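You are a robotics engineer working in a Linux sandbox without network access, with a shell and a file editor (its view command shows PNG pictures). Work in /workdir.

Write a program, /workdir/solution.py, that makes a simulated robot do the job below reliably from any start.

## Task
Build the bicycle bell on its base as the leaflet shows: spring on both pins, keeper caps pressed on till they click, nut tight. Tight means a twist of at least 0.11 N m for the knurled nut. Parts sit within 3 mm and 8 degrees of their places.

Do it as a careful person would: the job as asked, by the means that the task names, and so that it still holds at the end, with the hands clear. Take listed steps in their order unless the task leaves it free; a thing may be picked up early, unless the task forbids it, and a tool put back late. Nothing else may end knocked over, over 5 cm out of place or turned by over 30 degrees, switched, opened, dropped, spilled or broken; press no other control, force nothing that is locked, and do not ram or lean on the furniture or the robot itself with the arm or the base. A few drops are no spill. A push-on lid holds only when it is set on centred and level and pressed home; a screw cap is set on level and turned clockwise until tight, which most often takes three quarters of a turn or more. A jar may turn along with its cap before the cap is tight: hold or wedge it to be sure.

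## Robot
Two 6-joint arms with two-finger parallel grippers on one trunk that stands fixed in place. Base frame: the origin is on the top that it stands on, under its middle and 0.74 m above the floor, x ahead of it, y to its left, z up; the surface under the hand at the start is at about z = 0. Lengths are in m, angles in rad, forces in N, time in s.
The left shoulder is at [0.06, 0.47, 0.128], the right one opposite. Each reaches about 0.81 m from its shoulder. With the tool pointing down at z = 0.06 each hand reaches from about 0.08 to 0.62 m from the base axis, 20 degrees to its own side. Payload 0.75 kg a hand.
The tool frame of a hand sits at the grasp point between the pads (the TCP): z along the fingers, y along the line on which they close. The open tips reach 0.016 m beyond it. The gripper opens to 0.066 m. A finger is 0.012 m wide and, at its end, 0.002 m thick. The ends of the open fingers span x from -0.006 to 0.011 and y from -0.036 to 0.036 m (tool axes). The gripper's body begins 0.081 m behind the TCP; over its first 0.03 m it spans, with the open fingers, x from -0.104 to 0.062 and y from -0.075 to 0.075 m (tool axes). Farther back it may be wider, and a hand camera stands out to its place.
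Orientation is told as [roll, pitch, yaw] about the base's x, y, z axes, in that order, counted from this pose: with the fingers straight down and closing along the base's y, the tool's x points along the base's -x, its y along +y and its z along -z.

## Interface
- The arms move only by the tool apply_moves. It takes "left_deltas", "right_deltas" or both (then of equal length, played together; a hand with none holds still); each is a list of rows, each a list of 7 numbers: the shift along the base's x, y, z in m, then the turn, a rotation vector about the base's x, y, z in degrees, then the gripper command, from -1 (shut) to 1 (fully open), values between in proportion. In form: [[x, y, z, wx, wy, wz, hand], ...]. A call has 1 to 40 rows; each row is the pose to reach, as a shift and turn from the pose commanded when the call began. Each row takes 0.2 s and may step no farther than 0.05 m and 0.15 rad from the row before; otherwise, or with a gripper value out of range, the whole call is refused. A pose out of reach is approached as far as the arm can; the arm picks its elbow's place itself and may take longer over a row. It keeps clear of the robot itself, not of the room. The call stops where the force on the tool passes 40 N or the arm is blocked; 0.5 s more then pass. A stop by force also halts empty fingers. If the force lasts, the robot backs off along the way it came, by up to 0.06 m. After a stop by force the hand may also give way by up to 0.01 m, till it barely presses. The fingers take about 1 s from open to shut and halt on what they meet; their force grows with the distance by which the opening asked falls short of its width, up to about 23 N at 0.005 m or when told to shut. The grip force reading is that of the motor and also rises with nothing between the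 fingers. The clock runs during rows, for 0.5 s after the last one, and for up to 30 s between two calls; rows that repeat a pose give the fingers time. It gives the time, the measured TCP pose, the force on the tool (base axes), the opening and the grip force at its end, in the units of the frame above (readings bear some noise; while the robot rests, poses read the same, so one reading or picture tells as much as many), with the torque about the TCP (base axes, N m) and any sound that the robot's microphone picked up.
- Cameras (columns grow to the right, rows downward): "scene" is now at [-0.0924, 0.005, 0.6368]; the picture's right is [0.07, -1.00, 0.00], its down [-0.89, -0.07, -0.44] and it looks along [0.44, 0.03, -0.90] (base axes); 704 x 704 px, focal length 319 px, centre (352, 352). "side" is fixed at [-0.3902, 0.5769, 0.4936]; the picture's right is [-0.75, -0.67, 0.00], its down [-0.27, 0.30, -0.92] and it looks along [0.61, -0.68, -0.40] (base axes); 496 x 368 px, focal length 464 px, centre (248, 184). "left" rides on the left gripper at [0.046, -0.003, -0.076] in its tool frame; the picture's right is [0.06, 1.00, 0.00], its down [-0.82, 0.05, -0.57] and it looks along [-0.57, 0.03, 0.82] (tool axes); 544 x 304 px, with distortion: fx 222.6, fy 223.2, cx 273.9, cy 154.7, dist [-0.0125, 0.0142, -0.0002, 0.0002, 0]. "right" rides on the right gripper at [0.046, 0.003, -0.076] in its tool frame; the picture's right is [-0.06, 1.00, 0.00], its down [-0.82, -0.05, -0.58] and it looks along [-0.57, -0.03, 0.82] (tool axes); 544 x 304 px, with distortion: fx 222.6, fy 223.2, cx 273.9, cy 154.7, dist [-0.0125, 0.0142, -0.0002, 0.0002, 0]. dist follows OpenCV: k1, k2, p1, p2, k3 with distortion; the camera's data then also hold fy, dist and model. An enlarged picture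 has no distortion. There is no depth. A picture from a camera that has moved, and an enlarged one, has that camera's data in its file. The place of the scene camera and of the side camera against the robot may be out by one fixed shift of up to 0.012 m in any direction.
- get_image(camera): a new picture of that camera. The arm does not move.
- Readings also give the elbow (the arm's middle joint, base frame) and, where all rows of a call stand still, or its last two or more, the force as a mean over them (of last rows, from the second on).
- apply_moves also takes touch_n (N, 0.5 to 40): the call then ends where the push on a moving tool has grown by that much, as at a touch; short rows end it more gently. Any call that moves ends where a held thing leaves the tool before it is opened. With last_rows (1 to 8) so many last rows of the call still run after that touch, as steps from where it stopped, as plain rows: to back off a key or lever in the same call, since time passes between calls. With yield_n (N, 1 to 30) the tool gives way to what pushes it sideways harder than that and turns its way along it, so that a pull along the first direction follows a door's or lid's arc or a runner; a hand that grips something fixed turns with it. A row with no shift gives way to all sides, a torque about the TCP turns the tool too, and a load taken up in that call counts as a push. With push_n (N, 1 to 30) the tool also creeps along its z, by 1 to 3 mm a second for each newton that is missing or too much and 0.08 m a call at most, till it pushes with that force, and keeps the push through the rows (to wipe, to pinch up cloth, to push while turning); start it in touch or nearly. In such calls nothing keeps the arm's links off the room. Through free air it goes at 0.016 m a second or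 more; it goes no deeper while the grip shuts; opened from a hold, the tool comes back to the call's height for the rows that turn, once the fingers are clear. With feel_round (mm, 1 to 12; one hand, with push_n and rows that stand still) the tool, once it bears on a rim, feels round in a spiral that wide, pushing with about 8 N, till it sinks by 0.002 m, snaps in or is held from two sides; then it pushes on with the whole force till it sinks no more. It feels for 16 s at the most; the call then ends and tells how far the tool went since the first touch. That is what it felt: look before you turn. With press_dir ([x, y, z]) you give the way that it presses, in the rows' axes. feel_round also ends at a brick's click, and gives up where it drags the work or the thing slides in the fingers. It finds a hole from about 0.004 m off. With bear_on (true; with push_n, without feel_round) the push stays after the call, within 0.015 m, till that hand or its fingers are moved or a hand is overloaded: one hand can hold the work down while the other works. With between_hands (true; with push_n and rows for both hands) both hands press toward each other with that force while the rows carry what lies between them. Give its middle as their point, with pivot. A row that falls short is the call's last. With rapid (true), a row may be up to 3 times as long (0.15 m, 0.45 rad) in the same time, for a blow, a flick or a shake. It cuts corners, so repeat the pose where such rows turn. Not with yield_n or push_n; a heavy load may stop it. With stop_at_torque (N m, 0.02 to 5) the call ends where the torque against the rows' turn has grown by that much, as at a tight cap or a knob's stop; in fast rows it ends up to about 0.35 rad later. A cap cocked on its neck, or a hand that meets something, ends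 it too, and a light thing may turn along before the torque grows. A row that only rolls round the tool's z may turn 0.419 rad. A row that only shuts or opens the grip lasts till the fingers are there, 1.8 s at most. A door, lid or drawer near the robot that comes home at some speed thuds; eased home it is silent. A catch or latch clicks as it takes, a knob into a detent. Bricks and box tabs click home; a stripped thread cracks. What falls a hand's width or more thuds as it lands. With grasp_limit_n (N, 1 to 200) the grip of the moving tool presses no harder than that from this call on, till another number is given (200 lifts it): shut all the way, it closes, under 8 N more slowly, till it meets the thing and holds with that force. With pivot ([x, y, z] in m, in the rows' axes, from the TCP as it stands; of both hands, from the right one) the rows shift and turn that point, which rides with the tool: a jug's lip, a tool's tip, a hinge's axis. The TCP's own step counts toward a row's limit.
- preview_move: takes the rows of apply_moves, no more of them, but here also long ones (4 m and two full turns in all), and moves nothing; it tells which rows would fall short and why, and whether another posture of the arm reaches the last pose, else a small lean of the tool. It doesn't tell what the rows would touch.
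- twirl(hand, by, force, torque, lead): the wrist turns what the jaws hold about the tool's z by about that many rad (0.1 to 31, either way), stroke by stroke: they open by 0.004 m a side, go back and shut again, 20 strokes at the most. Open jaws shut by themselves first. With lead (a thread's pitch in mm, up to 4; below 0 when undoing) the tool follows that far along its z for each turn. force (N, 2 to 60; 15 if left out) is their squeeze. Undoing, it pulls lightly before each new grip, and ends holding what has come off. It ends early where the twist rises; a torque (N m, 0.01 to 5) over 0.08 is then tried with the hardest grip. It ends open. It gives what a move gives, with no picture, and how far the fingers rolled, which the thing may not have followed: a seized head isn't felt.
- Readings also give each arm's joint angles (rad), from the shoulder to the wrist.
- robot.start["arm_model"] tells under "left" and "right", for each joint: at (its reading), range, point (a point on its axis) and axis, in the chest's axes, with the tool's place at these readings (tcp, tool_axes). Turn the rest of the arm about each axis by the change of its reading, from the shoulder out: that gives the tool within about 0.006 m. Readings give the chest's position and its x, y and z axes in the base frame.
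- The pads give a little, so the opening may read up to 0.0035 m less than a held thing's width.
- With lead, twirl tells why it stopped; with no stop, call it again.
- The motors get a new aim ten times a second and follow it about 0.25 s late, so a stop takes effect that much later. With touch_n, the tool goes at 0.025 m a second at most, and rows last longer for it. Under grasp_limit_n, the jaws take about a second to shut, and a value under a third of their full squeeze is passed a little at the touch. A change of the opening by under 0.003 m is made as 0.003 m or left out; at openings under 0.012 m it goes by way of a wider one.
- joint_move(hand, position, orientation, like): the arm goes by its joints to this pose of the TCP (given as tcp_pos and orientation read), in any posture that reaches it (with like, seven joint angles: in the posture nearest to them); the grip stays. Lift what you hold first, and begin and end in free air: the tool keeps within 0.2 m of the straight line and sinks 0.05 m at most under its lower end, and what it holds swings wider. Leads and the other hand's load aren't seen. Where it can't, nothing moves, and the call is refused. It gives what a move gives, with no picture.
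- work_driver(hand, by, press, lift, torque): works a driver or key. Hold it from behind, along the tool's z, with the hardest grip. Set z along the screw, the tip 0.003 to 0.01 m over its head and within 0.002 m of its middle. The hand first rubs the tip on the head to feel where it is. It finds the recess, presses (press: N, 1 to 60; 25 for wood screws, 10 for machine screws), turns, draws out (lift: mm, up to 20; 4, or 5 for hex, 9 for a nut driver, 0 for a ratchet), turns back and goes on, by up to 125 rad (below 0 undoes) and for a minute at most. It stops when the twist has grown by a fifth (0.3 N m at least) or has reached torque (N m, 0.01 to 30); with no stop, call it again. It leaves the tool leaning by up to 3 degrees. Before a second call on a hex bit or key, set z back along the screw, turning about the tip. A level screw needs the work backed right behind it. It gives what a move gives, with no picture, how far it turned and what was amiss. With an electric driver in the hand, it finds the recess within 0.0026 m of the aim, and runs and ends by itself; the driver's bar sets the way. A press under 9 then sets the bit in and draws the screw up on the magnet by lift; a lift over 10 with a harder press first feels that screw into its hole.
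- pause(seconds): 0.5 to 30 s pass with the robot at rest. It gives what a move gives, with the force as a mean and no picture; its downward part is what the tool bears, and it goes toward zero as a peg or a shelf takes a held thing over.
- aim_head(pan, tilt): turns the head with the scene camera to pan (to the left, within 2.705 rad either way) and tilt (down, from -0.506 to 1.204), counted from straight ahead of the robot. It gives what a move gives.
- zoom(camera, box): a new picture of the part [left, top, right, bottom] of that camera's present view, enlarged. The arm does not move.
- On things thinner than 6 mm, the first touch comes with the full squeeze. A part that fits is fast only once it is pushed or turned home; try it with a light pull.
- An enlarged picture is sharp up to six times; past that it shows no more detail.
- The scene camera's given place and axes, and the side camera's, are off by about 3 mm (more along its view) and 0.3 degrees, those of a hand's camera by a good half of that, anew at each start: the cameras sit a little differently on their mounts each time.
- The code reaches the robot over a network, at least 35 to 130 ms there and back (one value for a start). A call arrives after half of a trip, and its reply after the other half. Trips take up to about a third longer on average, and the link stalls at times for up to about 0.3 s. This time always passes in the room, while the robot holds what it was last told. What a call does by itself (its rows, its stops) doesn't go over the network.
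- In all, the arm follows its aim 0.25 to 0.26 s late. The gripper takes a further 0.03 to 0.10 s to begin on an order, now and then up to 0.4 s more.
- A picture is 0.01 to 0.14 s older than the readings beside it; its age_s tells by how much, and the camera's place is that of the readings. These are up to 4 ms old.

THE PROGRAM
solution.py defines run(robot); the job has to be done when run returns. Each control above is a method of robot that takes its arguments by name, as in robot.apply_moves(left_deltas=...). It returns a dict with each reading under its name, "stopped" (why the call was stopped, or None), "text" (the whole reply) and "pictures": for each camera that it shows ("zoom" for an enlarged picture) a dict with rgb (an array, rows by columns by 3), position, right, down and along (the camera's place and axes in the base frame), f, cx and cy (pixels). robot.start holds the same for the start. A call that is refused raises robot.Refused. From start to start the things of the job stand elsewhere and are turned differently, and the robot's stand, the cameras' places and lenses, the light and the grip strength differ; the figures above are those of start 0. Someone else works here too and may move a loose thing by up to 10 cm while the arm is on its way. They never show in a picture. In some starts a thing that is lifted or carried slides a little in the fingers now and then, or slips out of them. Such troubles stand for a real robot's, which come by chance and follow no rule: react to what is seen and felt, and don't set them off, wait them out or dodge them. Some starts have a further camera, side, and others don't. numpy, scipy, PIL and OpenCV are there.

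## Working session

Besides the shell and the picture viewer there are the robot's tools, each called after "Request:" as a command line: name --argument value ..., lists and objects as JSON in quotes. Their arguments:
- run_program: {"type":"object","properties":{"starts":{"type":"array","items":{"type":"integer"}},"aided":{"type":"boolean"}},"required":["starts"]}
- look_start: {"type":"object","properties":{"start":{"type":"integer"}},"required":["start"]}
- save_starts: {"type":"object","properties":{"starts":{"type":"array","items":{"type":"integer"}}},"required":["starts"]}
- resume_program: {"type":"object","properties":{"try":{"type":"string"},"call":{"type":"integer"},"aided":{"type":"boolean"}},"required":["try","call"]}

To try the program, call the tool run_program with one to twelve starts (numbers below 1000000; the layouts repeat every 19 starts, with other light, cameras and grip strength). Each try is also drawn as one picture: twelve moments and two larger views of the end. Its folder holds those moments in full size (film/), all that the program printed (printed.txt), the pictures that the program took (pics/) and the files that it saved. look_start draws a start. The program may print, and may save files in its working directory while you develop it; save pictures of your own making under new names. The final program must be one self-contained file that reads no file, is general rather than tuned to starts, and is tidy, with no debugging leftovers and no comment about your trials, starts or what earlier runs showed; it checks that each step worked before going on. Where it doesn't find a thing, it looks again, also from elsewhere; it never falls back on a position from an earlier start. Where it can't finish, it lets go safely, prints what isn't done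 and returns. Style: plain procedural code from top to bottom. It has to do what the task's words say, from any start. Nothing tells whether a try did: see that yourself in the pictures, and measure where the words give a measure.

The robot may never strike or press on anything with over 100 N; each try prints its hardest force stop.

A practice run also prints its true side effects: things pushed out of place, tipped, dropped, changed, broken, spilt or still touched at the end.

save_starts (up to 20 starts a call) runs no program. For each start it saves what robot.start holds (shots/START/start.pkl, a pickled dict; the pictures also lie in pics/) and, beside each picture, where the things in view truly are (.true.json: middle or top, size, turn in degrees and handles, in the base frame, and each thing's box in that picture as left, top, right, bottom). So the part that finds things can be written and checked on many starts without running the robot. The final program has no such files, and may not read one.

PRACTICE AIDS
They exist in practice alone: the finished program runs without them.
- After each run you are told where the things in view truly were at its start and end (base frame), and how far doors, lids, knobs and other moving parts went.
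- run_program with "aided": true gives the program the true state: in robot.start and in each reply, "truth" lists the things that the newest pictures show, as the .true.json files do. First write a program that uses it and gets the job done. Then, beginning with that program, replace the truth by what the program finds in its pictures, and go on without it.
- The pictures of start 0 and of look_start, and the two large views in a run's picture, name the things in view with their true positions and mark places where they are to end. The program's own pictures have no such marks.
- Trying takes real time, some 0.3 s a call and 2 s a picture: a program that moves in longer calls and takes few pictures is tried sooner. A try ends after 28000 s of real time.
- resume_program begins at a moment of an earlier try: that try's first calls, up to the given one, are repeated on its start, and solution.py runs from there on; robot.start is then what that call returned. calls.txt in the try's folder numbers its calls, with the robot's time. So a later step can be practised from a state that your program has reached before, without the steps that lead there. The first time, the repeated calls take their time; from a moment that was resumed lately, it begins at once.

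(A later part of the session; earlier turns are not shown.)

```bash
cd /workdir; cat src/80_act.py
```

```text
# ---------------------------------------------------------------- looking with the hands

GOOD_MATCH = 0.28


def spread_in(frame, origin, sigmas):
    """Covariance of a pose at origin, from spreads in mm and degrees along and about the axes of a frame."""
    axes = frame[:3, :3]
    mix = np.block([[axes, np.cross(axes.T, origin - frame[:3, 3]).T], [np.zeros((3, 3)), axes]])
    return mix @ np.diag(np.r_[np.array(sigmas[:3]) * MM, np.radians(sigmas[3:])] ** 2) @ mix.T


def hand_covers(world, hand, *apart_from):
    """What may hide something at the bell from a hand's camera, apart from the base itself."""
    others = [part for part in world["parts"] if not any(part is other for other in apart_from)]
    covers = [finger_cover(hand)] + [(part["shape"], part["frame"], 0.4 * MM) for part in others if part["built"]]
    return covers + [(part["shape"], grip_frame(hand) @ hand["hold"], MM) for part in others if part is hand["held"]]


def sight_fingers(world, hand):
    """Finds where the fingertips lie before the hand's camera."""
    frame, shape = grip_frame(hand), fingers_shape(hand["opening"])
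    view = zoom_on(world, hand["name"], carry(frame, shape["points"]), 8 * MM)
    seen, match, _ = locate(shape, [frame], [view], spread(3, 3, 0.2, 0.2), 6 * MM)
    trace_view('fingers', view, [(shape, seen)])
    trace('fingers', match, carry(inverse(true_tool(hand)), seen[:3, 3]) * 1e3)
    if match > GOOD_MATCH:
        hand["tips"] = carry(inverse(true_tool(hand)), seen[:3, 3])
    return match > GOOD_MATCH


def sight_fixed(world, hand, shape, frame, covariance, reach, but=None):
    """Fits something whose frame is known in a hand's camera, and mends the hand's pose by it."""
    view, covers = zoom_on(world, hand["name"], carry(frame, shape["points"]), reach), hand_covers(world, hand, but)
    deeper = unit(frame[:3, 3] - view["frame"][:3, 3]) * math.sqrt(covariance[2, 2])
    guesses = [shifted(frame, share * deeper) for share in (0, 0.9, -0.9, 1.8, -1.8)]
    seen, match, _ = locate(shape, guesses, [view], covariance, reach, covers, 8)
    trace_view('fixed', view, [(shape, seen)], covers)
    trace('  fixed', match, gap(frame, seen) * DEG, hand['offset'] * 1e3, np.degrees(turn_of(hand['lean'])))
    if match > 0.22:
        correct(hand, seen, frame)
    if match > 0.42 or not hand["met"]:
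        hand["at_bell"] = hand["lean"], hand["offset"]
    return match > 0.22


def sight_surroundings(world, hand, view):
    """Mends a hand's pose by all that is known and shows in its whole picture. Tells whether that was enough."""
    eye, covers = view["frame"], hand_covers(world, hand)
    loose = [(part["shape"], part["frame"]) for part in world["parts"] if part["pegged"] and part["frame"] is not None]
    fixed = [(shape, frame) for shape, frame in world["fixed"][1:] if shape is not world["leaflet"]]
    scene = dict(pieces=[(shape, inverse(eye) @ frame) for shape, frame in fixed[:1] + loose + fixed[1:]])
    starts = [(0.5, eye)]
    for guess in (eye @ spun(z=twist) for twist in (0, 3, -3)):
        for score, shift in slide(scene, guess, view, 36, covers, 2):
            starts.append((score * (1 - (norm(shift) / 70) ** 2), guess @ pose(rotation=turn(np.array([-shift[1], shift[0], 0]) / view["f"]))))
    covariance = spread_in(true_tool(hand), eye[:3, 3], (5, 5, 5, 3, 3, 3))
    fits = [refine(scene, start, [view], eye, covariance, covers, (6.0, 3.0, 1.5, 1.0))
            for _, start in sorted(starts, key=lambda item: -item[0])[:4]]
    seen, match, _ = max(fits, key=lambda fit: fit[1])
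    count = len(seen_edges(scene, seen, view, covers)[0])
    trace_view('around', view, [(scene, seen)], covers[:1])
    trace('  around', match, count, gap(eye, seen) * DEG)
    if match < 0.33 or count < 150:
        return False
    correct(hand, seen, eye)
    view["frame"] = eye @ inverse(seen) @ eye
    return True


def sight_bell(world, hand, rough):
    """Mends a hand's pose by the bell's base or, once that is covered, by the dome."""
    dome = part_of(world, "dome")
    if dome["built"]:
        seat = seat_of(world, dome)
        require(sight_fixed(world, hand, dome["shape"], seat, spread(8, 5, 0.05, 0.05), 0.015 if rough else 4 * MM, dome), "the dome was not seen")
        sight_fixed(world, hand, world["crown"], seat, spread(0.7, 0.2, 0.05, 0.05), 1.5 * MM, dome)
        return
    if rough:
        require(sight_fixed(world, hand, world["stand"], world["bell"], spread(12, 9, 3, 3), 0.03), "the stand was not seen")
    require(sight_fixed(world, hand, world["dish"], world["bell"], spread(2, 2, 1, 1), 3 * MM), "the base was not seen")


def close_up(world, hand, part, reach):
    return zoom_on(world, hand["name"], carry(part["frame"], part["corners"]), reach + 3 * MM)


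def fit_part(view, part, covariance, reach, covers, turns=(np.eye(4),), depths=(0,)):
    """Fits a part near its known frame. Gives the frame and the match.

    The search starts from each of the turns, and from each of the depths, which are shares of its distance."""
    about, away = pose(part["middle"]), carry(part["frame"], part["middle"]) - view["frame"][:3, 3]
    guesses = [shifted(part["frame"], depth * away) @ about @ turned @ inverse(about) for turned in turns for depth in depths]
    seen, match, _ = locate(part["shape"], guesses, [view], covariance, reach, covers)
    trace_view(part['kind'], view, [(part["shape"], seen)], covers)
    trace('  part', part['name'], match, gap(part['frame'], seen) * DEG)
    return seen, match


def swings(part, most):
    """The yaws from which to search for a part that may have turned by so many degrees."""
    most = min(most, 5) if part["kind"] == "gear" else most if part["period"] else 0
    return sorted(np.linspace(-most, most, 2 * round(most / 5) + 1), key=abs)


def grips(hand, width):
    """Whether the fingers have shut on something of this width."""
    return width - 3.8 * MM < hand["opening"] < width + 1.5 * MM


def sight_held(world, hand):
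    """Measures how the part lies between the fingers; it may have slid or twisted there."""
    part, frame = hand["held"], grip_frame(hand)
    part["frame"] = frame @ hand["hold"]
    require(grips(hand, hand["span"]), "it has left the fingers")
    covers = [finger_cover(hand), (world["post"], world["bell"], 0.5 * MM)]
    covariance = spread_in(frame, part["frame"][:3, 3], (1.5, 0.6, 1.0, 1.5, 2.5, 4))
    seen, match = fit_part(close_up(world, hand, part, 3 * MM), part, covariance, 3 * MM, covers)
    if match < max(0.4, 0.8 * hand["match"]):
        axes = part["frame"][:3, :3].T @ frame[:3, :3]
        turns = [spun(*pitch * axes[:, 1]) @ spun(z=yaw) for pitch in sorted(range(-40, 41, 10), key=abs)
                 for yaw in swings(part, 12)]
        wider = fit_part(close_up(world, hand, part, 8 * MM), part, 9 * covariance, 8 * MM, covers, turns)
        seen, match = wider if wider[1] > 1.15 * match else (seen, match)
    hand["unseen"] = 0 if match > GOOD_MATCH else hand["unseen"] + 1
    require(hand["unseen"] < 3, "it was not seen in the fingers")
    if match > GOOD_MATCH:
        part["frame"], hand["hold"], hand["match"] = seen, inverse(frame) @ seen, max(match, 0.9 * hand["match"])


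def sight_built(world, hand, part, swing, loose=False):
    """Measures a part on the bell that may have swung by so many degrees or, if loose, be off its seat."""
    riders = [other for other in world["parts"] if other["host"] is part and other["built"] and part["kind"] == "rotor"]
    place = seat_of(world, part)[:3, 3] + UP * part["drop"] * (part["kind"] == "nut") / 2
    model = dict(part, frame=pose(place, turn(UP * math.radians(yaw_of(part["frame"])))), middle=np.zeros(3))
    if part["kind"] == "spring":
        model["frame"], swing = seat_of(world, part), 0
    if riders:
        model["shape"] = rotor_shape(*([other["seat"][0] for other in riders if other["kind"] == kind] for kind in ("ring", "cap")))
    covers = hand_covers(world, hand, part, *riders, part["kind"] == "spring" and part["host"]) + [(world["post"], world["bell"], 0)]
    turns = [spun(z=yaw) for yaw in swings(part, swing)]
    view = close_up(world, hand, model, 4 * MM if loose else 1.5 * MM)
    seen, match = fit_part(view, model, spread(0.7, 0.7, 1.0, 4 if swing else 1), 1.4 * MM, covers, turns)
    if swing and part["swing"] and 0 < match < 0.4:
        every, wide = [spun(z=yaw) for yaw in swings(part, part["swing"])], close_up(world, hand, model, 0.015)
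        swung = fit_part(wide, model, spread(0.7, 0.7, 1.0, 4), 1.4 * MM, covers, every)
        # A turn at which most of the part would be hidden matches well and proves nothing.
        shown, in_all = (len(seen_edges(model["shape"], swung[0], wide, some)[0]) for some in (covers, ()))
        seen, match = swung if swung[1] > max(0.4, 1.3 * match) and shown > 0.55 * in_all else (seen, match)
    if loose:
        turns = [spun(z=yaw) for yaw in (0, 7, -7)] if part["kind"] == "spring" else turns
        free = fit_part(view, model, spread(2, 2, 2, 4), 4 * MM, covers, turns, (0, -0.02, 0.02, -0.04))
        seen, match = free if free[1] > (1.0 if part["kind"] == "nut" else 1.15) * match else (seen, match)
    # Depth is the least sure, and only the spring can lie a little lower than its seat.
    ray, sunk = seen[:3, 3] - view["frame"][:3, 3], (seat_of(world, part) - seen)[2, 3]
    if 0 < sunk < 6 * MM and part["kind"] != "spring":
        seen = shifted(seen, ray * sunk / ray[2])
    if match > GOOD_MATCH:
        part["frame"] = seen
        for rider in riders:
            rider["frame"] = seat_of(world, rider)
    return match > GOOD_MATCH


def may_roll(part):
    return part["kind"] == "spring" and not part["pegged"]


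def follow_part(world, hand, part, reach):
    """Fits a part that is to be taken in a hand's camera. What it seems shifted by is put down to the hand."""
    covers = hand_covers(world, hand, part) + [(world["post" if part["frame"][2, 3] > 0.07 else "stand"], world["bell"], MM)]
    turns = [spun(z=yaw) for yaw in swings(part, 6 if reach > 5 * MM else 0)]
    depths = (0, -0.04, 0.04) if reach > 3 * MM else (0,)
    covariance = spread(reach / MM, min(reach / MM, 4), 1, 3)
    if may_roll(part):
        covariance += spread_in(part["frame"], part["frame"][:3, 3], (0, 0, 0, 8, 0, 0))
    seen, match = fit_part(close_up(world, hand, part, reach), part, covariance, reach, covers, turns, depths)
    # At the first look, a part's peg may be taken for the part.
    found = match > (0.22 if reach < 5 * MM else 0.36 if part["pegged"] else GOOD_MATCH)
    if found:
        shift = carry(part["frame"], part["middle"]) - carry(seen, part["middle"])
        hand["offset"], part["frame"] = hand["offset"] + shift, shifted(seen, shift)
    return found


# ---------------------------------------------------------------- taking and placing

def bring(world, hand, frame):
    """Parks the other hand, and takes this one to a frame in free air."""
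    for other in world["hands"].values():
        if other is not hand:
            park(obstacles(standing(world)), other)
    travel(obstacles(standing(world)), hand, frame)


def look_from(world, hands, point, distance, side=None):
    """Brings one of the hands to where it sees a point. Gives that hand and its whole picture, or None."""
    lookout = plan_lookout(world, hands, point, distance, side)
    if lookout is None:
        return None
    hand, frame = lookout
    trust_bell(hand)
    set_opening(hand, FULL_OPENING)
    bring(world, hand, frame)
    view = zoom_on(world, hand["name"])
    view["placed"] = sight_surroundings(world, hand, view)
    learn_table(world, view)
    return hand, view


def rake(world, hand, part):
    """Draws a part away from the mast toward a slanting hand, whose shut fingers reach over it and bear on its top."""
    frame, top = grip_frame(hand), carry(part["frame"], part["corners"])[:, 2].max()
    way, middle = unit(-frame[:3, 2] * [1, 1, 0]), carry(part["frame"], part["middle"]) * [1, 1, 0]
    aside = unit(middle - (middle @ way) * way)
    above = pose(middle - 7 * MM * way + 2 * MM * aside + (top + 8 * MM) * UP, turn(0.1 * np.cross(UP, way)) @ frame[:3, :3])
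    require(min(clearance(obstacles(standing(world, part)), above, 0.0)) > MM, "there is no room to reach over it")
    rise(hand, 0.02, -frame[:3, 2])
    set_opening(hand, 0.0)
    sink(hand, shifted(above, 0.016 * way), back=unit(way - UP), last=5 * MM)
    follow_part(world, hand, part, 4 * MM)
    sink(hand, above, back=way, last=3 * MM)
    trace('  above', gap(above, grip_frame(hand)) * DEG, hand['lead'] * DEG)
    sink(hand, shifted(grip_frame(hand), MM * way + (above - grip_frame(hand))[2, 3] * UP - 8 * MM * UP), guided=True)
    trace('  hook', gap(above, grip_frame(hand)) * DEG, hand['lead'] * DEG)
    sink(hand, shifted(grip_frame(hand), 0.024 * way - MM * UP), back=-way, last=5 * MM)
    part["frame"], part["failed"] = shifted(part["frame"], 0.015 * way), []
    rise(hand, 2 * HOVER, -frame[:3, 2])
    hand["retreat"] = None


def take_hold(hand, part, span, hold):
    """Notes that the fingers hold a part across a span, with the part at the frame hold in their own frame."""
    require(grips(hand, span), "the fingers missed it")
    hand.update(held=part, span=span, hold=hold, match=0.0, unseen=1)
    part.update(pegged=False, over_bell=False, carried=True)


def pick(world, part, plan):
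    """Takes a part and lifts it. One that is not seen gets a second look before it counts as lost."""
    hand, grip, back = plan["hand"], plan["grip"], plan["back"]
    set_opening(hand, plan["opening"], grasp_limit_n=200)
    bring(world, hand, shifted(part["frame"] @ grip, (plan["distance"] + 0.02) * back))
    if not part["pegged"]:
        sight_surroundings(world, hand, zoom_on(world, hand["name"]))
    part["failed"].append((hand["name"], part["frame"] @ grip))
    part["sure"], planned, lowest = False, part["frame"], -0.8 * MM * may_roll(part)
    for reach, height, last in ((0.015, plan["distance"] - 0.01, 5 * MM), (4 * MM, 0.012, 3 * MM), (2 * MM, lowest, 2 * MM)):
        if not follow_part(world, hand, part, reach) and height > 0:
            part["frame"] = None if len(part["failed"]) % 2 == 0 else part["frame"]
            raise Mishap("it was not at its place")
        if norm(gap(planned, part["frame"])[3:]) > 0.22:
            part["sure"], part["failed"] = True, part["failed"][:-1]
            raise Mishap("it lies otherwise than it seemed")
        goal = shifted(part["frame"] @ grip, height * back)
        sink(hand, goal, back=back, last=last)
        short = (grip_frame(hand) - goal)[:3, 3] @ back
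        if short > 4.5 * MM and "robot's body" in hand["reply"]["text"] and back[2] < 0.85:
            rake(world, hand, part)
            raise Mishap("it lay too near the mast")
        require(short < 4.5 * MM, "the fingers did not get down to it")
    if short < -1.5 * MM:
        rise(hand, 8 * MM, back)
        short = sink(hand, shifted(goal, MM * back), back=back, last=1.5 * MM)
        require(short < 3.5 * MM, "the fingers did not get down to it")
    set_opening(hand, 0.0, grasp_limit_n=part["squeeze"])
    trace('  shut', hand['opening'] * 1e3, short * 1e3, gap(part['frame'] @ grip, grip_frame(hand))[:3] * 1e3)
    take_hold(hand, part, part["width"], inverse(grip_frame(hand)) @ part["frame"])
    sight_held(world, hand)
    rise(hand, plan["distance"], back)
    sight_held(world, hand)
    part["failed"].pop()


def let_go(world, hand, distance, share=1.0):
    """Opens as wide as there is room for, and draws back."""
    part, frame = hand["held"], grip_frame(hand)
    part["frame"] = frame @ hand["hold"]
    blocks = obstacles(standing(world))
    roomy = clearance(blocks, shifted(frame, 3 * MM * UP), wide_opening(part))[0] > 2.5 * MM
    hand["held"] = None
    set_opening(hand, wide_opening(part) if roomy else release_opening(part), grasp_limit_n=200)
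    trace('  open', roomy, gap(frame, grip_frame(hand))[:3] * 1e3)
    rise(hand, distance, share=share)


def put_down(world, hand):
    """Sets the held part down at a free place."""
    part, blocks = hand["held"], obstacles(standing(world))
    trust_bell(hand)
    place = plan_place(blocks, free_spots(world, blocks, part), hand, part, inverse(hand["hold"]), True)[1]
    require(place is not None, "there is no place to put it down")
    frame = place @ inverse(hand["hold"])
    trace('  put down', place[:3, 3] * 1e3, lean_of(place))
    bring(world, hand, shifted(frame, HOVER * UP))
    sink(hand, shifted(frame, 0.011 * UP), last=4 * MM)
    short = sink(hand, shifted(frame, -0.012 * UP), guided=True)
    trace('  short', short * 1e3)
    hand["offset"] = hand["offset"] + (0.012 - short) * UP
    let_go(world, hand, HOVER, 0.5)
    part["sure"] = False


def reach_for(world, part, hand, frame, opening):
    """Brings the fingertips, along their length, to a frame beside or around a loose part."""
    back = -frame[:3, 2]
    trust_bell(hand)
    set_opening(hand, opening, grasp_limit_n=200)
    bring(world, hand, shifted(frame, 2 * HOVER * back))
    sight_surroundings(world, hand, zoom_on(world, hand["name"]))
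    for reach, height, last in ((0.015, 0.03, 5 * MM), (4 * MM, 0.012, 3 * MM), (2 * MM, 0.0, 2 * MM)):
        follow_part(world, hand, part, reach)
        require(sink(hand, shifted(frame, height * back), back=back, last=last) < 4 * MM, "the fingers did not get down to it")


def fish_out(world, spring, hand, grip, frame):
    """Takes a hemmed-in spring across its coil, and sets it down in the open."""
    spring["failed"].append((hand["name"], frame))
    spring["sure"] = False
    reach_for(world, spring, hand, frame, COIL_OPENING)
    set_opening(hand, 0.0, grasp_limit_n=spring["squeeze"])
    trace('  shut', hand['opening'] * 1e3)
    take_hold(hand, spring, COIL_WIDTH, inverse(grip))
    rise(hand, 2 * HOVER, -frame[:3, 2])
    spring["failed"] = []
    put_down(world, hand)


def shove(world, part, hand, frame, shift):
    """Pushes a part along the table with the shut fingertips."""
    reach_for(world, part, hand, frame, 0.0)
    short = sink(hand, shifted(frame, shift), back=-unit(shift), last=5 * MM)
    part["frame"], part["pegged"] = shifted(part["frame"], unit(shift) * max(0, norm(shift) - short - 6 * MM)), False
    rise(hand, 2 * HOVER, -frame[:3, 2])


def aim(world, hand, height):
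    """The grip frame at which the held part is so far above its seat."""
    return shifted(seat_of(world, hand["held"]) @ hand["turn"] @ inverse(hand["hold"]), height * UP)


def lower(world, hand, height, **options):
    return sink(hand, aim(world, hand, height), hand["hold"][:3, 3], **options)


def rehearse(world, part, plan):
    """Looks at the bell from where the hand will hold the dome, which then hides it."""
    hand, frame = plan["hand"], seat_of(world, part) @ plan["seat_turn"] @ plan["grip"]
    trust_bell(hand)
    set_opening(hand, FULL_OPENING)
    bring(world, hand, shifted(frame, hover_over(world, part) * UP))
    sight_bell(world, hand, True)
    sink(hand, shifted(frame, (part["entry"] + 3 * MM) * UP), last=5 * MM)
    sight_bell(world, hand, False)


def line_up(world, hand):
    """Lowers the held part in stages till its bore meets the pin. Before each, it is measured against its seat."""
    part = hand["held"]
    entry = SHOULDER_HEIGHT if part["kind"] == "rotor" else part["entry"]
    stages = (part["entry"] + 0.02, 5 * MM), (entry + 9 * MM, 3 * MM), (entry - MM, 2 * MM)
    for index, (height, last) in enumerate(stages):
        sight_held(world, hand)
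        if part["kind"] != "dome":
            sight_bell(world, hand, index == 0)
        if part["host"] and part["kind"] != "nut" and index < 2:
            sight_built(world, hand, part["host"], 0 if index else 10)
        require(part["kind"] != "spring" or abs(askew(world, part["host"])) < 8, "the lever has swung away")
        trace('  at', gap(aim(world, hand, 0), grip_frame(hand)) * DEG)
        lower(world, hand, height, last=last, waits=5 * (index == 2))


def send_home(world, hand):
    """Takes the part from the top of its pin down to its seat. Tells whether it got there."""
    part = hand["held"]
    short = lower(world, hand, part["drop"], last=2.5 * MM, guided=True, stray=3.3 * MM)
    trace('  short', short * 1e3)
    if part["kind"] not in ("spring", "cap", "nut") or hand["clicked"] or short == math.inf:
        return short < part["slack"] or hand["clicked"]
    # These enter by so little, or slip past their pins so easily, that only the camera can tell.
    sight_held(world, hand)
    sight_bell(world, hand, False)
    if part["kind"] == "spring":
        miss = off_seat(world, part)
        aside, above = np.linalg.norm(miss[:, :2], axis=1).max(), miss[:, 2].max() - part["entry"]
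        return (aside < 2 * MM and above < 0) or (aside < MM and above < 1.8 * MM)
    miss = part["frame"][:3, 3] - seat_of(world, part)[:3, 3]
    trace('  entered', miss * 1e3)
    return hand["clicked"] or miss[2] < (part["entry"] + part["drop"]) / 2 or (part["kind"] == "nut" and norm(miss[:2]) < 0.8 * MM)


def askew(world, part):
    """By how many degrees a part is turned from its seat."""
    return wrapped(yaw_of(part["frame"]) - yaw_of(seat_of(world, part)), part["period"]) if part["period"] else 0


def off_seat(world, part):
    """How far a part's bore, or each of the spring's eyes, is from where it is to end."""
    ends = np.array([[-SPRING_EYE, 0, 0], [SPRING_EYE, 0, 0]] if part["kind"] == "spring" else [[0, 0, 0]]) * MM
    miss = np.array([min(carry(part["frame"], ends) - end, key=norm) for end in carry(seat_of(world, part), ends)])
    trace('  off', part['name'], miss.ravel() * 1e3, askew(world, part), lean_of(part['frame']))
    return miss


def sits(world, part):
    """Whether a part, as last measured, is on its pin or pins and down on its seat."""
    miss = off_seat(world, part)
    farthest, highest = (3.5 * MM, part["entry"] + MM) if part["kind"] == "nut" else (2.2 * MM, 2.5 * MM)
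    return np.linalg.norm(miss[:, :2], axis=1).max() < farthest and -2.5 * MM < miss[:, 2].min() and miss[:, 2].max() < highest


def seen_seated(world, hand, part):
    """Whether the hand's camera shows a part at its place; None if it does not show it at all."""
    if part["kind"] != "dome":
        sight_bell(world, hand, True)
    if part["host"] and part["kind"] != "nut":
        if not sight_built(world, hand, part["host"], 25 if part["kind"] == "cap" else 10) and part["kind"] == "spring":
            return None
    return sits(world, part) if sight_built(world, hand, part, 15, True) else None


def check_seated(world, hand, part):
    """Makes sure that a part which was just let go sits at its place, if need be by a second look from elsewhere."""
    part["built"] = True
    verdict = seen_seated(world, hand, part)
    trace_truth(world, part)
    if not verdict and look_from(world, [hand], seat_of(world, part)[:3, 3], 0.075, -grip_frame(hand)[:3, 0]):
        verdict = seen_seated(world, hand, part)
    part["built"] = bool(verdict) or part["fast"]
    if verdict is None and not part["built"]:
        part["frame"] = None
    require(part["built"], "it does not sit at its place")


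def seat(world, hand):
    """Puts the held part on its seat, lets go of it and checks it."""
    part, hand["clicked"] = hand["held"], False
    trust_bell(hand)
    bring(world, hand, aim(world, hand, hover_over(world, part) + 5 * MM))
    for tries_left in (4, 3, 2, 1, 0):
        line_up(world, hand)
        home = send_home(world, hand)
        trace('  seated', home, gap(aim(world, hand, 0), grip_frame(hand)) * DEG)
        if home:
            break
        require(tries_left, "it does not go onto its pin")
        rise(hand, 0.03, share=0.5)
    part["fast"], part["over_bell"] = hand["clicked"] and part["kind"] == "cap", True
    let_go(world, hand, hover_over(world, part))
    check_seated(world, hand, part)


# ---------------------------------------------------------------- making fast

ROLL_AXIS = np.array([-4.0, 0, 0]) * MM  # in the grip frame
STROKE = 5.4
TIGHT = 0.18  # N m
STRAIGHT = 3.5  # degrees


def press_on(world, cap):
    """Presses a cap till it clicks, with the shut fingertips, which cannot slide along it."""
    plan = plan_press(world, cap)
    require(plan, "no hand can press it")
    hand, frame = plan
    hand["clicked"] = False
    trust_bell(hand)
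    set_opening(hand, 0.0)
    bring(world, hand, shifted(frame, (HOVER + 5 * MM) * UP))
    sight_bell(world, hand, True)
    sink(hand, shifted(frame, 0.012 * UP), last=4 * MM)
    require(follow_part(world, hand, cap, 4 * MM), "it was not seen under the fingers")
    trace_checkpoint(world, 'press')
    sink(hand, shifted(frame, MM * UP))
    press(hand, 34)
    cap["fast"] = hand["clicked"]
    rise(hand, HOVER)
    set_opening(hand, 0.04)
    check_seated(world, hand, cap)
    require(cap["fast"], "it did not click")


def seen_straight(world, hand, part):
    sight_bell(world, hand, True)
    seen = sight_built(world, hand, part, 15)
    trace('  askew', askew(world, part))
    trace_truth(world, part)
    return seen and abs(askew(world, part)) < STRAIGHT


def centre_lever(world, lever):
    """Swings the lever to its place, unless it is there: the fingers shut around where its paddle belongs."""
    plan = plan_centring(world, lever)
    if plan is None:
        return True
    hand, frame = plan
    trace('== centre', hand['name'], np.degrees(math.asin(frame[2, 0])))
    trust_bell(hand)
    set_opening(hand, PADDLE_OPENING)
    bring(world, hand, shifted(frame, (HOVER + 0.015) * UP))
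    if seen_straight(world, hand, lever):
        return True
    sink(hand, shifted(frame, 0.015 * UP), last=4 * MM)
    sight_bell(world, hand, False)
    require(sink(hand, frame) < 4 * MM, "the fingers did not get down to it")
    set_opening(hand, 0.0)
    set_opening(hand, PADDLE_OPENING)
    lever["frame"] = seat_of(world, lever)
    rise(hand, HOVER + 0.015)
    return seen_straight(world, hand, lever)


def turn_straight(world, rotor):
    """Turns the rotor by its hub till it points as the leaflet shows, unless it does."""
    trace('  askew', askew(world, rotor))
    plan = plan_turning(world, rotor) if abs(askew(world, rotor)) > STRAIGHT else None
    if plan is None:
        return True
    hand, grip = plan["hand"], plan["grip"]
    trust_bell(hand)
    set_opening(hand, wide_opening(rotor))
    bring(world, hand, shifted(rotor["frame"] @ grip, (HOVER + 0.015) * UP))
    for height, last in ((0.015, 4 * MM), (0.0, 2 * MM)):
        sight_bell(world, hand, height > 0)
        sight_built(world, hand, rotor, 5)
        short = sink(hand, shifted(rotor["frame"] @ grip, height * UP), last=last)
        require(short < 4 * MM, "the fingers did not get down to it")
    set_opening(hand, 0.0)
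    about, angle = pose(rotor["frame"][:3, 3]), np.clip(-askew(world, rotor), -30, 30)
    tool, swing = true_tool(hand), about @ spun(z=angle) @ inverse(about)
    send(hand, [nudged(hand["command"], gap(tool, swing @ tool) * share) for share in (0.5, 1, 1)])
    rotor["frame"] = swing @ rotor["frame"]
    set_opening(hand, wide_opening(rotor))
    rise(hand, HOVER + 0.015)
    return seen_straight(world, hand, rotor)


def twist(hand):
    """The torque with which the hand's roll is resisted."""
    return -hand["read"][:3, 2] @ hand["reply"][hand["name"] + "_ft_torque"]


def straddle(world, hand, nut):
    """Brings the open fingers around the nut, with the wrist's axis on the post, unless they are there."""
    def goal(height):
        heading = math.radians(yaw_of(grip_frame(hand) @ pose(rotation=DOWN)))
        return pose(seat_of(world, nut)[:3, 3] + height * UP, turn(UP * heading) @ DOWN) @ pose(-ROLL_AXIS)

    sight_bell(world, hand, True)
    miss = gap(goal(0), grip_frame(hand))
    trace('  straddle', miss * DEG)
    if norm(miss[:2]) > 3 * MM or not 1.2 * MM < miss[2] < 7 * MM:
        if miss[2] < 0.02:
            rise(hand, 0.022)
        sink(hand, goal(0.016), ROLL_AXIS, last=4 * MM)
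        sight_bell(world, hand, False)
        require(sink(hand, goal(5 * MM), ROLL_AXIS) < 3 * MM, "the fingers did not get down to it")


def tighten(hand):
    """Turns on in small steps till the twist is well over what is asked. Tells whether it came to that."""
    for _ in range(8):
        roll(hand, 0.045)
        trace('   twist', twist(hand))
        if twist(hand) > TIGHT:
            return True
        if hand["sense"] * arm_angles(hand, hand["read"])[5] > 2.88:
            break
    return False


def screw_on(world, nut):
    """Turns the nut down stroke by stroke, and tight."""
    hand, frame = plan_screwing(world, nut)
    trust_bell(hand)
    set_opening(hand, 0.03)
    bring(world, hand, frame)
    by_joints(hand, hand["command"], angles_now(hand, hand["command"]))
    for _ in range(14):
        roll(hand, -STROKE / 2 - hand["sense"] * arm_angles(hand, hand["command"])[5])
        straddle(world, hand, nut)
        set_opening(hand, 0.0)
        tight = grips(hand, nut["width"]) and not roll(hand, STROKE, stop_at_torque=0.08) and tighten(hand)
        set_opening(hand, 0.03)
        if tight or not sight_built(world, hand, nut, 0, True):
            break
    rise(hand, HOVER)
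    check_seated(world, hand, nut)
    nut["fast"] = tight and nut["frame"][2, 3] < seat_of(world, nut)[2, 3] + 2.5 * MM
    require(nut["fast"], "it did not come tight")
```

```bash
cd /workdir; cat src/90_run.py; cat src/00_head.py
```

```text
# ---------------------------------------------------------------- keeping track of the things

def new_world(robot):
    hands = {name: new_hand(robot, name) for name in ("left", "right")}
    lenses = {name: lens_of(robot.start["pictures"][name], hand["read"]) for name, hand in hands.items()}
    return dict(robot=robot, hands=hands, lenses=lenses, shift=np.zeros(3), parts=parts_in_order(), bell=None, troubled=False,
                fixed=[(robot_shape(hands.values()), np.eye(4))], boards=[gear_board_shape(), dome_board_shape()],
                leaflet=leaflet_shape(), stand=stand_shape(), dish=dish_shape(), post=post_shape(), crown=crown_shape())


def park_both(world):
    for hand in world["hands"].values():
        park(obstacles(standing(world)), hand)
    return True


def aim_head(world, pan, tilt):
    world["robot"].aim_head(pan=pan, tilt=tilt)
    world["lenses"]["scene"] = lens_of(world["robot"].get_image(camera="scene")["pictures"]["scene"])
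    view = whole_table(world)
    learn_table(world, view)
    return view


def survey(world):
    """Finds the leaflet, the stand and the boards with the scene camera, from several places if need be."""
    park_both(world)
    before = {id(shape): frame for shape, frame in world["fixed"]}
    for pan, tilt in ((0, 1.15), (0.5, 0.9), (-0.5, 0.9)):
        view = aim_head(world, pan, tilt)
        del world["fixed"][1:]
        leaflet = before.get(id(world["leaflet"]), find_leaflet(world, view))
        if leaflet is not None:
            world["fixed"].append((world["leaflet"], leaflet))
        if world["bell"] is None:
            world["bell"] = find_stand(world, view)
            if world["bell"] is None:
                continue
            world["shift"][2], world["bell"][2, 3] = DISH_HEIGHT - world["bell"][2, 3], DISH_HEIGHT
            view = whole_table(world)
        world["fixed"].append((world["stand"], world["bell"]))
        boards = [None, None]
        for index, shape in enumerate(world["boards"]):
            boards[index] = find_board(world, view, shape, before.get(id(shape)))
            if boards[index] is not None:
                world["fixed"].append((shape, boards[index]))
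        if all(board is not None for board in boards):
            break
    require(world["bell"] is not None, "the stand was not found")
    return boards


def place_on_boards(world, boards):
    for part in world["parts"]:
        if part["rest"] and boards[part["rest"][0]] is not None:
            part["peg"] = boards[part["rest"][0]] @ pose(np.array(part["rest"][1:]) * MM)
            if part["pegged"]:
                part["frame"], part["sure"] = part["peg"], True


def meet_bell(world, hand):
    """Takes a hand's first look at the bell, which tells how that hand truly leans."""
    for distance in (0.085, 0.11, 0.14):
        try:
            if look_from(world, [hand], world["bell"][:3, 3], distance):
                sight_bell(world, hand, True)
                hand["met"] = True
                return
        except Mishap as mishap:
            print("Looking at the bell again:", mishap)


def search_dish(world, part, side):
    """Seeks a part in the dish with a hand's camera. Gives its frame and the likeness."""
    sighting = look_from(world, world["hands"].values(), world["bell"][:3, 3], 0.08, side)
    if not sighting or part_of(world, "dome")["built"]:
        return None, 0.0
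    sight_bell(world, sighting[0], True)
    return seek_in_dish(world, part, sighting[0])


def search_near(world, part, point, side):
    sighting = look_from(world, world["hands"].values(), point, 0.13, side)
    return seek_in(world, part, sighting[1]) if sighting else (None, 0.0)


def search(world, part):
    """Seeks a part with the scene camera, and then with the hands' cameras."""
    park_both(world)
    part["frame"] = None
    frame, like = max((seek_in(world, part, view) for view in table_views(world)), key=lambda item: item[1])
    ways = sorted((world["bell"][:3, :3] @ spun(z=yaw)[:3, 0] for yaw in (90, 270, 180, 0)), key=lambda way: -way[0])
    middle, carried = carry(world["bell"], [0.03, 0, 0.01 - DISH_HEIGHT]), part["carried"]
    looks = [(0.45, search_near, part["peg"][:3, 3], None)] if part["pegged"] and part["peg"] is not None else []
    looks += [(0.7, search_dish, None)] * carried
    looks += [(0.45, search_near, middle + 0.05 * way, way) for way in ways]
    looks += [(0.45, search_dish, way) for way in ways[::3]] * carried
    looks += [(0.3, search_near, np.array([x, y, 0.01]), None) for y in (0.12, -0.12, 0.33, -0.33) for x in (0.12, 0.33)]
    for enough, look, *where in looks:
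        if like < enough:
            frame, like = max((frame, like), look(world, part, *where), key=lambda item: item[1])
    if like < 0.3 and part["decoys"]:
        # Nothing else is left, so the likeliest of the things that were turned down gets another chance.
        frame, like = max((frame, like), *part["decoys"], key=lambda item: item[1])
        part["decoys"], part["doubt"] = [], 0.7 * part["doubt"]
    require(like > 0.2, "it was not found")
    part["frame"], part["sure"] = frame, False


def inspect(world, part):
    """Makes sure, from close by, that a thing is the part and how it lies. In doubt, it looks again from elsewhere."""
    middle, lying = carry(part["frame"], part["middle"]), part["frame"]
    # How far the spring has rolled shows only when it is seen lengthwise.
    side, best = lying[:3, 0] if part["kind"] == "spring" else None, (lying, 0.0)
    for reach in (0.016, 0.03):
        sighting = look_from(world, world["hands"].values(), middle, 0.07, side)
        if not sighting:
            break
        hand, view = sighting
        frame, like = identify(world, part, hand["name"], middle, reach)
        shift = (middle - carry(frame, part["middle"])) * [1, 1, 0]
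        if norm(shift) < 0.012 and not view["placed"]:
            hand["offset"], frame = hand["offset"] + shift, shifted(frame, shift)
        best = max(best, (frame, like), key=lambda item: item[1])
        if like > 0.42:
            break
        side = turn(UP * 2) @ unit((view["frame"][:3, 3] - middle) * [1, 1, 0])
    if best[1] < part["doubt"]:
        part["decoys"].append((lying, best[1]))
        part["frame"] = None
        raise Mishap("what was taken for it is something else")
    part.update(frame=best[0], sure=True, pegged=on_peg(part, best[0]), decoys=[])


def find_again(world, part):
    """Finds a part that is not where it was. Its board may have been moved, or else the part alone."""
    place_on_boards(world, survey(world))
    search(world, part)


# ---------------------------------------------------------------- the job

def recover(world):
    """After a mishap, frees the hands: a part that is still held is put down."""
    for hand in world["hands"].values():
        part = hand["held"]
        if hand["parked"]:
            continue
        if part:
            send(hand, [hand["command"]] * 3)
        if part and not grips(hand, hand["span"]):
            part["over_bell"] = norm((grip_frame(hand) - world["bell"])[:2, 3]) < 0.05
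            part["frame"], hand["held"] = None, None
        if not hand["held"] and hand["grip"] == -1:
            set_opening(hand, max(0.0125, hand["opening"] + 0.006), grasp_limit_n=200)
        retreat(hand)
        if hand["held"]:
            put_down(world, hand)


def fell_home(world, part):
    """Whether a part that was lost over the bell has fallen onto its own seat."""
    sighting = look_from(world, world["hands"].values(), seat_of(world, part)[:3, 3], 0.075)
    part["frame"] = seat_of(world, part)
    part["built"] = bool(sighting and seen_seated(world, sighting[0], part))
    part["frame"] = part["frame"] if part["built"] else None
    return part["built"]


def make_sure(world, part):
    if part["frame"] is None:
        find_again(world, part)
    if not part["sure"]:
        inspect(world, part)


def slippery(part):
    """Whether it is the loose spring, and taking it by its ends has failed more than once."""
    return may_roll(part) and len(part["failed"]) > 1


def relay(world, part):
    """Sets a part down where it can be taken better or, if no hand can take it, pushes it there."""
    hopeful = len(part["failed"]) < 4 + may_roll(part)
    plan = hopeful and not slippery(part) and plan_relay(world, part)[1]
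    pinch = hopeful and not plan and part["kind"] == "spring" and plan_pinch(world, part)
    if plan:
        trace('== relay', part['name'], plan['hand']['name'], np.degrees(math.atan2(plan['grip'][2, 0], -plan['grip'][2, 2])))
        pick(world, part, plan)
        put_down(world, plan["hand"])
    elif pinch:
        trace('== pinch', pinch[0]['name'], 180 - lean_of(pinch[2]))
        fish_out(world, part, *pinch)
    else:
        part["sure"], part["failed"] = False, []
        push = plan_shove(world, part)
        require(push, "no hand can take it")
        trace('== shove', part['name'], push[0]['name'], push[2])
        shove(world, part, *push)


def make_way(world, nut):
    """Moves the nut at once if the dome would hem it in later. Tells whether that is settled."""
    trace_checkpoint(world, 'way')
    if nut["frame"] is None or norm((nut["frame"] - world["bell"])[:2, 3]) > 0.1:
        return True
    make_sure(world, nut)
    dome = nut["host"]
    lying, dome["frame"] = dome["frame"], seat_of(world, dome)
    cost, dome["frame"] = plan_direct(world, nut)[0], lying
    if cost > 4:
        relay(world, nut)
    return True


def bring_to_seat(world, part):
    """Takes a part to its seat or, if no grip leads there, a step of the way."""
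    if part["frame"] is None and part["over_bell"] and fell_home(world, part):
        return
    make_sure(world, part)
    plan = None if slippery(part) else plan_direct(world, part)[1]
    if plan is None:
        relay(world, part)
        return
    trace('== plan', part['name'], plan['hand']['name'], np.degrees(math.atan2(plan['grip'][2, 0], -plan['grip'][2, 2])))
    if part["kind"] == "dome":
        rehearse(world, part, plan)
    pick(world, part, plan)
    plan["hand"]["turn"] = plan["seat_turn"]
    seat(world, plan["hand"])


def make_fast(world, part):
    """Does what a part needs once it is on its seat."""
    if part["kind"] == "cap" and not part["fast"]:
        press_on(world, part)
    if part["kind"] == "nut":
        screw_on(world, part)


def finished(part):
    return part["fast"] if part["kind"] in ("cap", "nut") else part["built"]


def fit_on(world, part):
    """One try at fitting a part. Tells whether it is done."""
    trace_checkpoint(world, part['name'])
    if part["kind"] == "spring" and abs(askew(world, part["host"])) > STRAIGHT:
        centre_lever(world, part["host"])
    if not part["built"]:
        bring_to_seat(world, part)
    if part["built"]:
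        make_fast(world, part)
    return finished(part)


def persist(world, what, tries, step, *arguments):
    """Repeats a step till it tells that it is done. After a mishap, the hands are freed first."""
    for _ in range(tries):
        try:
            if world["troubled"]:
                recover(world)
                world["troubled"] = False
            if step(world, *arguments):
                return True
        except (Mishap, world["robot"].Refused) as mishap:
            print("Trouble with the %s: %s" % (what, mishap))
            trace('MISHAP', what, mishap)
            world["troubled"] = True
    return False


def prepare(world):
    """Finds the things, and learns how each hand truly stands."""
    place_on_boards(world, survey(world))
    for hand in world["hands"].values():
        sight_fingers(world, hand)
    views = table_views(world)
    for part in world["parts"]:
        if part["frame"] is None:
            frame, like = max((seek_in(world, part, view) for view in views), key=lambda item: item[1])
            part["frame"] = frame if like > 0.3 else None
    for hand in world["hands"].values():
        meet_bell(world, hand)
    for part in world["parts"]:
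        if part["frame"] is None:
            persist(world, part["name"], 1, search, part)
    return True


def run(robot):
    world = new_world(robot)
    if persist(world, "survey", 3, prepare):
        persist(world, "nut", 8, make_way, part_of(world, "nut"))
        for part in world["parts"]:
            if part["kind"] == "dome":
                persist(world, "rotor", 7, turn_straight, part_of(world, "rotor"))
                persist(world, "lever", 4, centre_lever, part_of(world, "lever"))
            if not persist(world, part["name"], 24, fit_on, part):
                break
    persist(world, "arms", 3, park_both)
    undone = [part["name"] for part in world["parts"] if not finished(part)]
    print("Not done: " + ", ".join(undone) if undone else "The bell is built.")
import itertools
import math

import cv2
import numpy as np
from scipy.spatial import ConvexHull
from scipy.spatial.transform import Rotation

MM = 0.001



class Mishap(Exception):
    """A step did not work."""


def require(condition, complaint):
    if not condition:
        raise Mishap(complaint)
```

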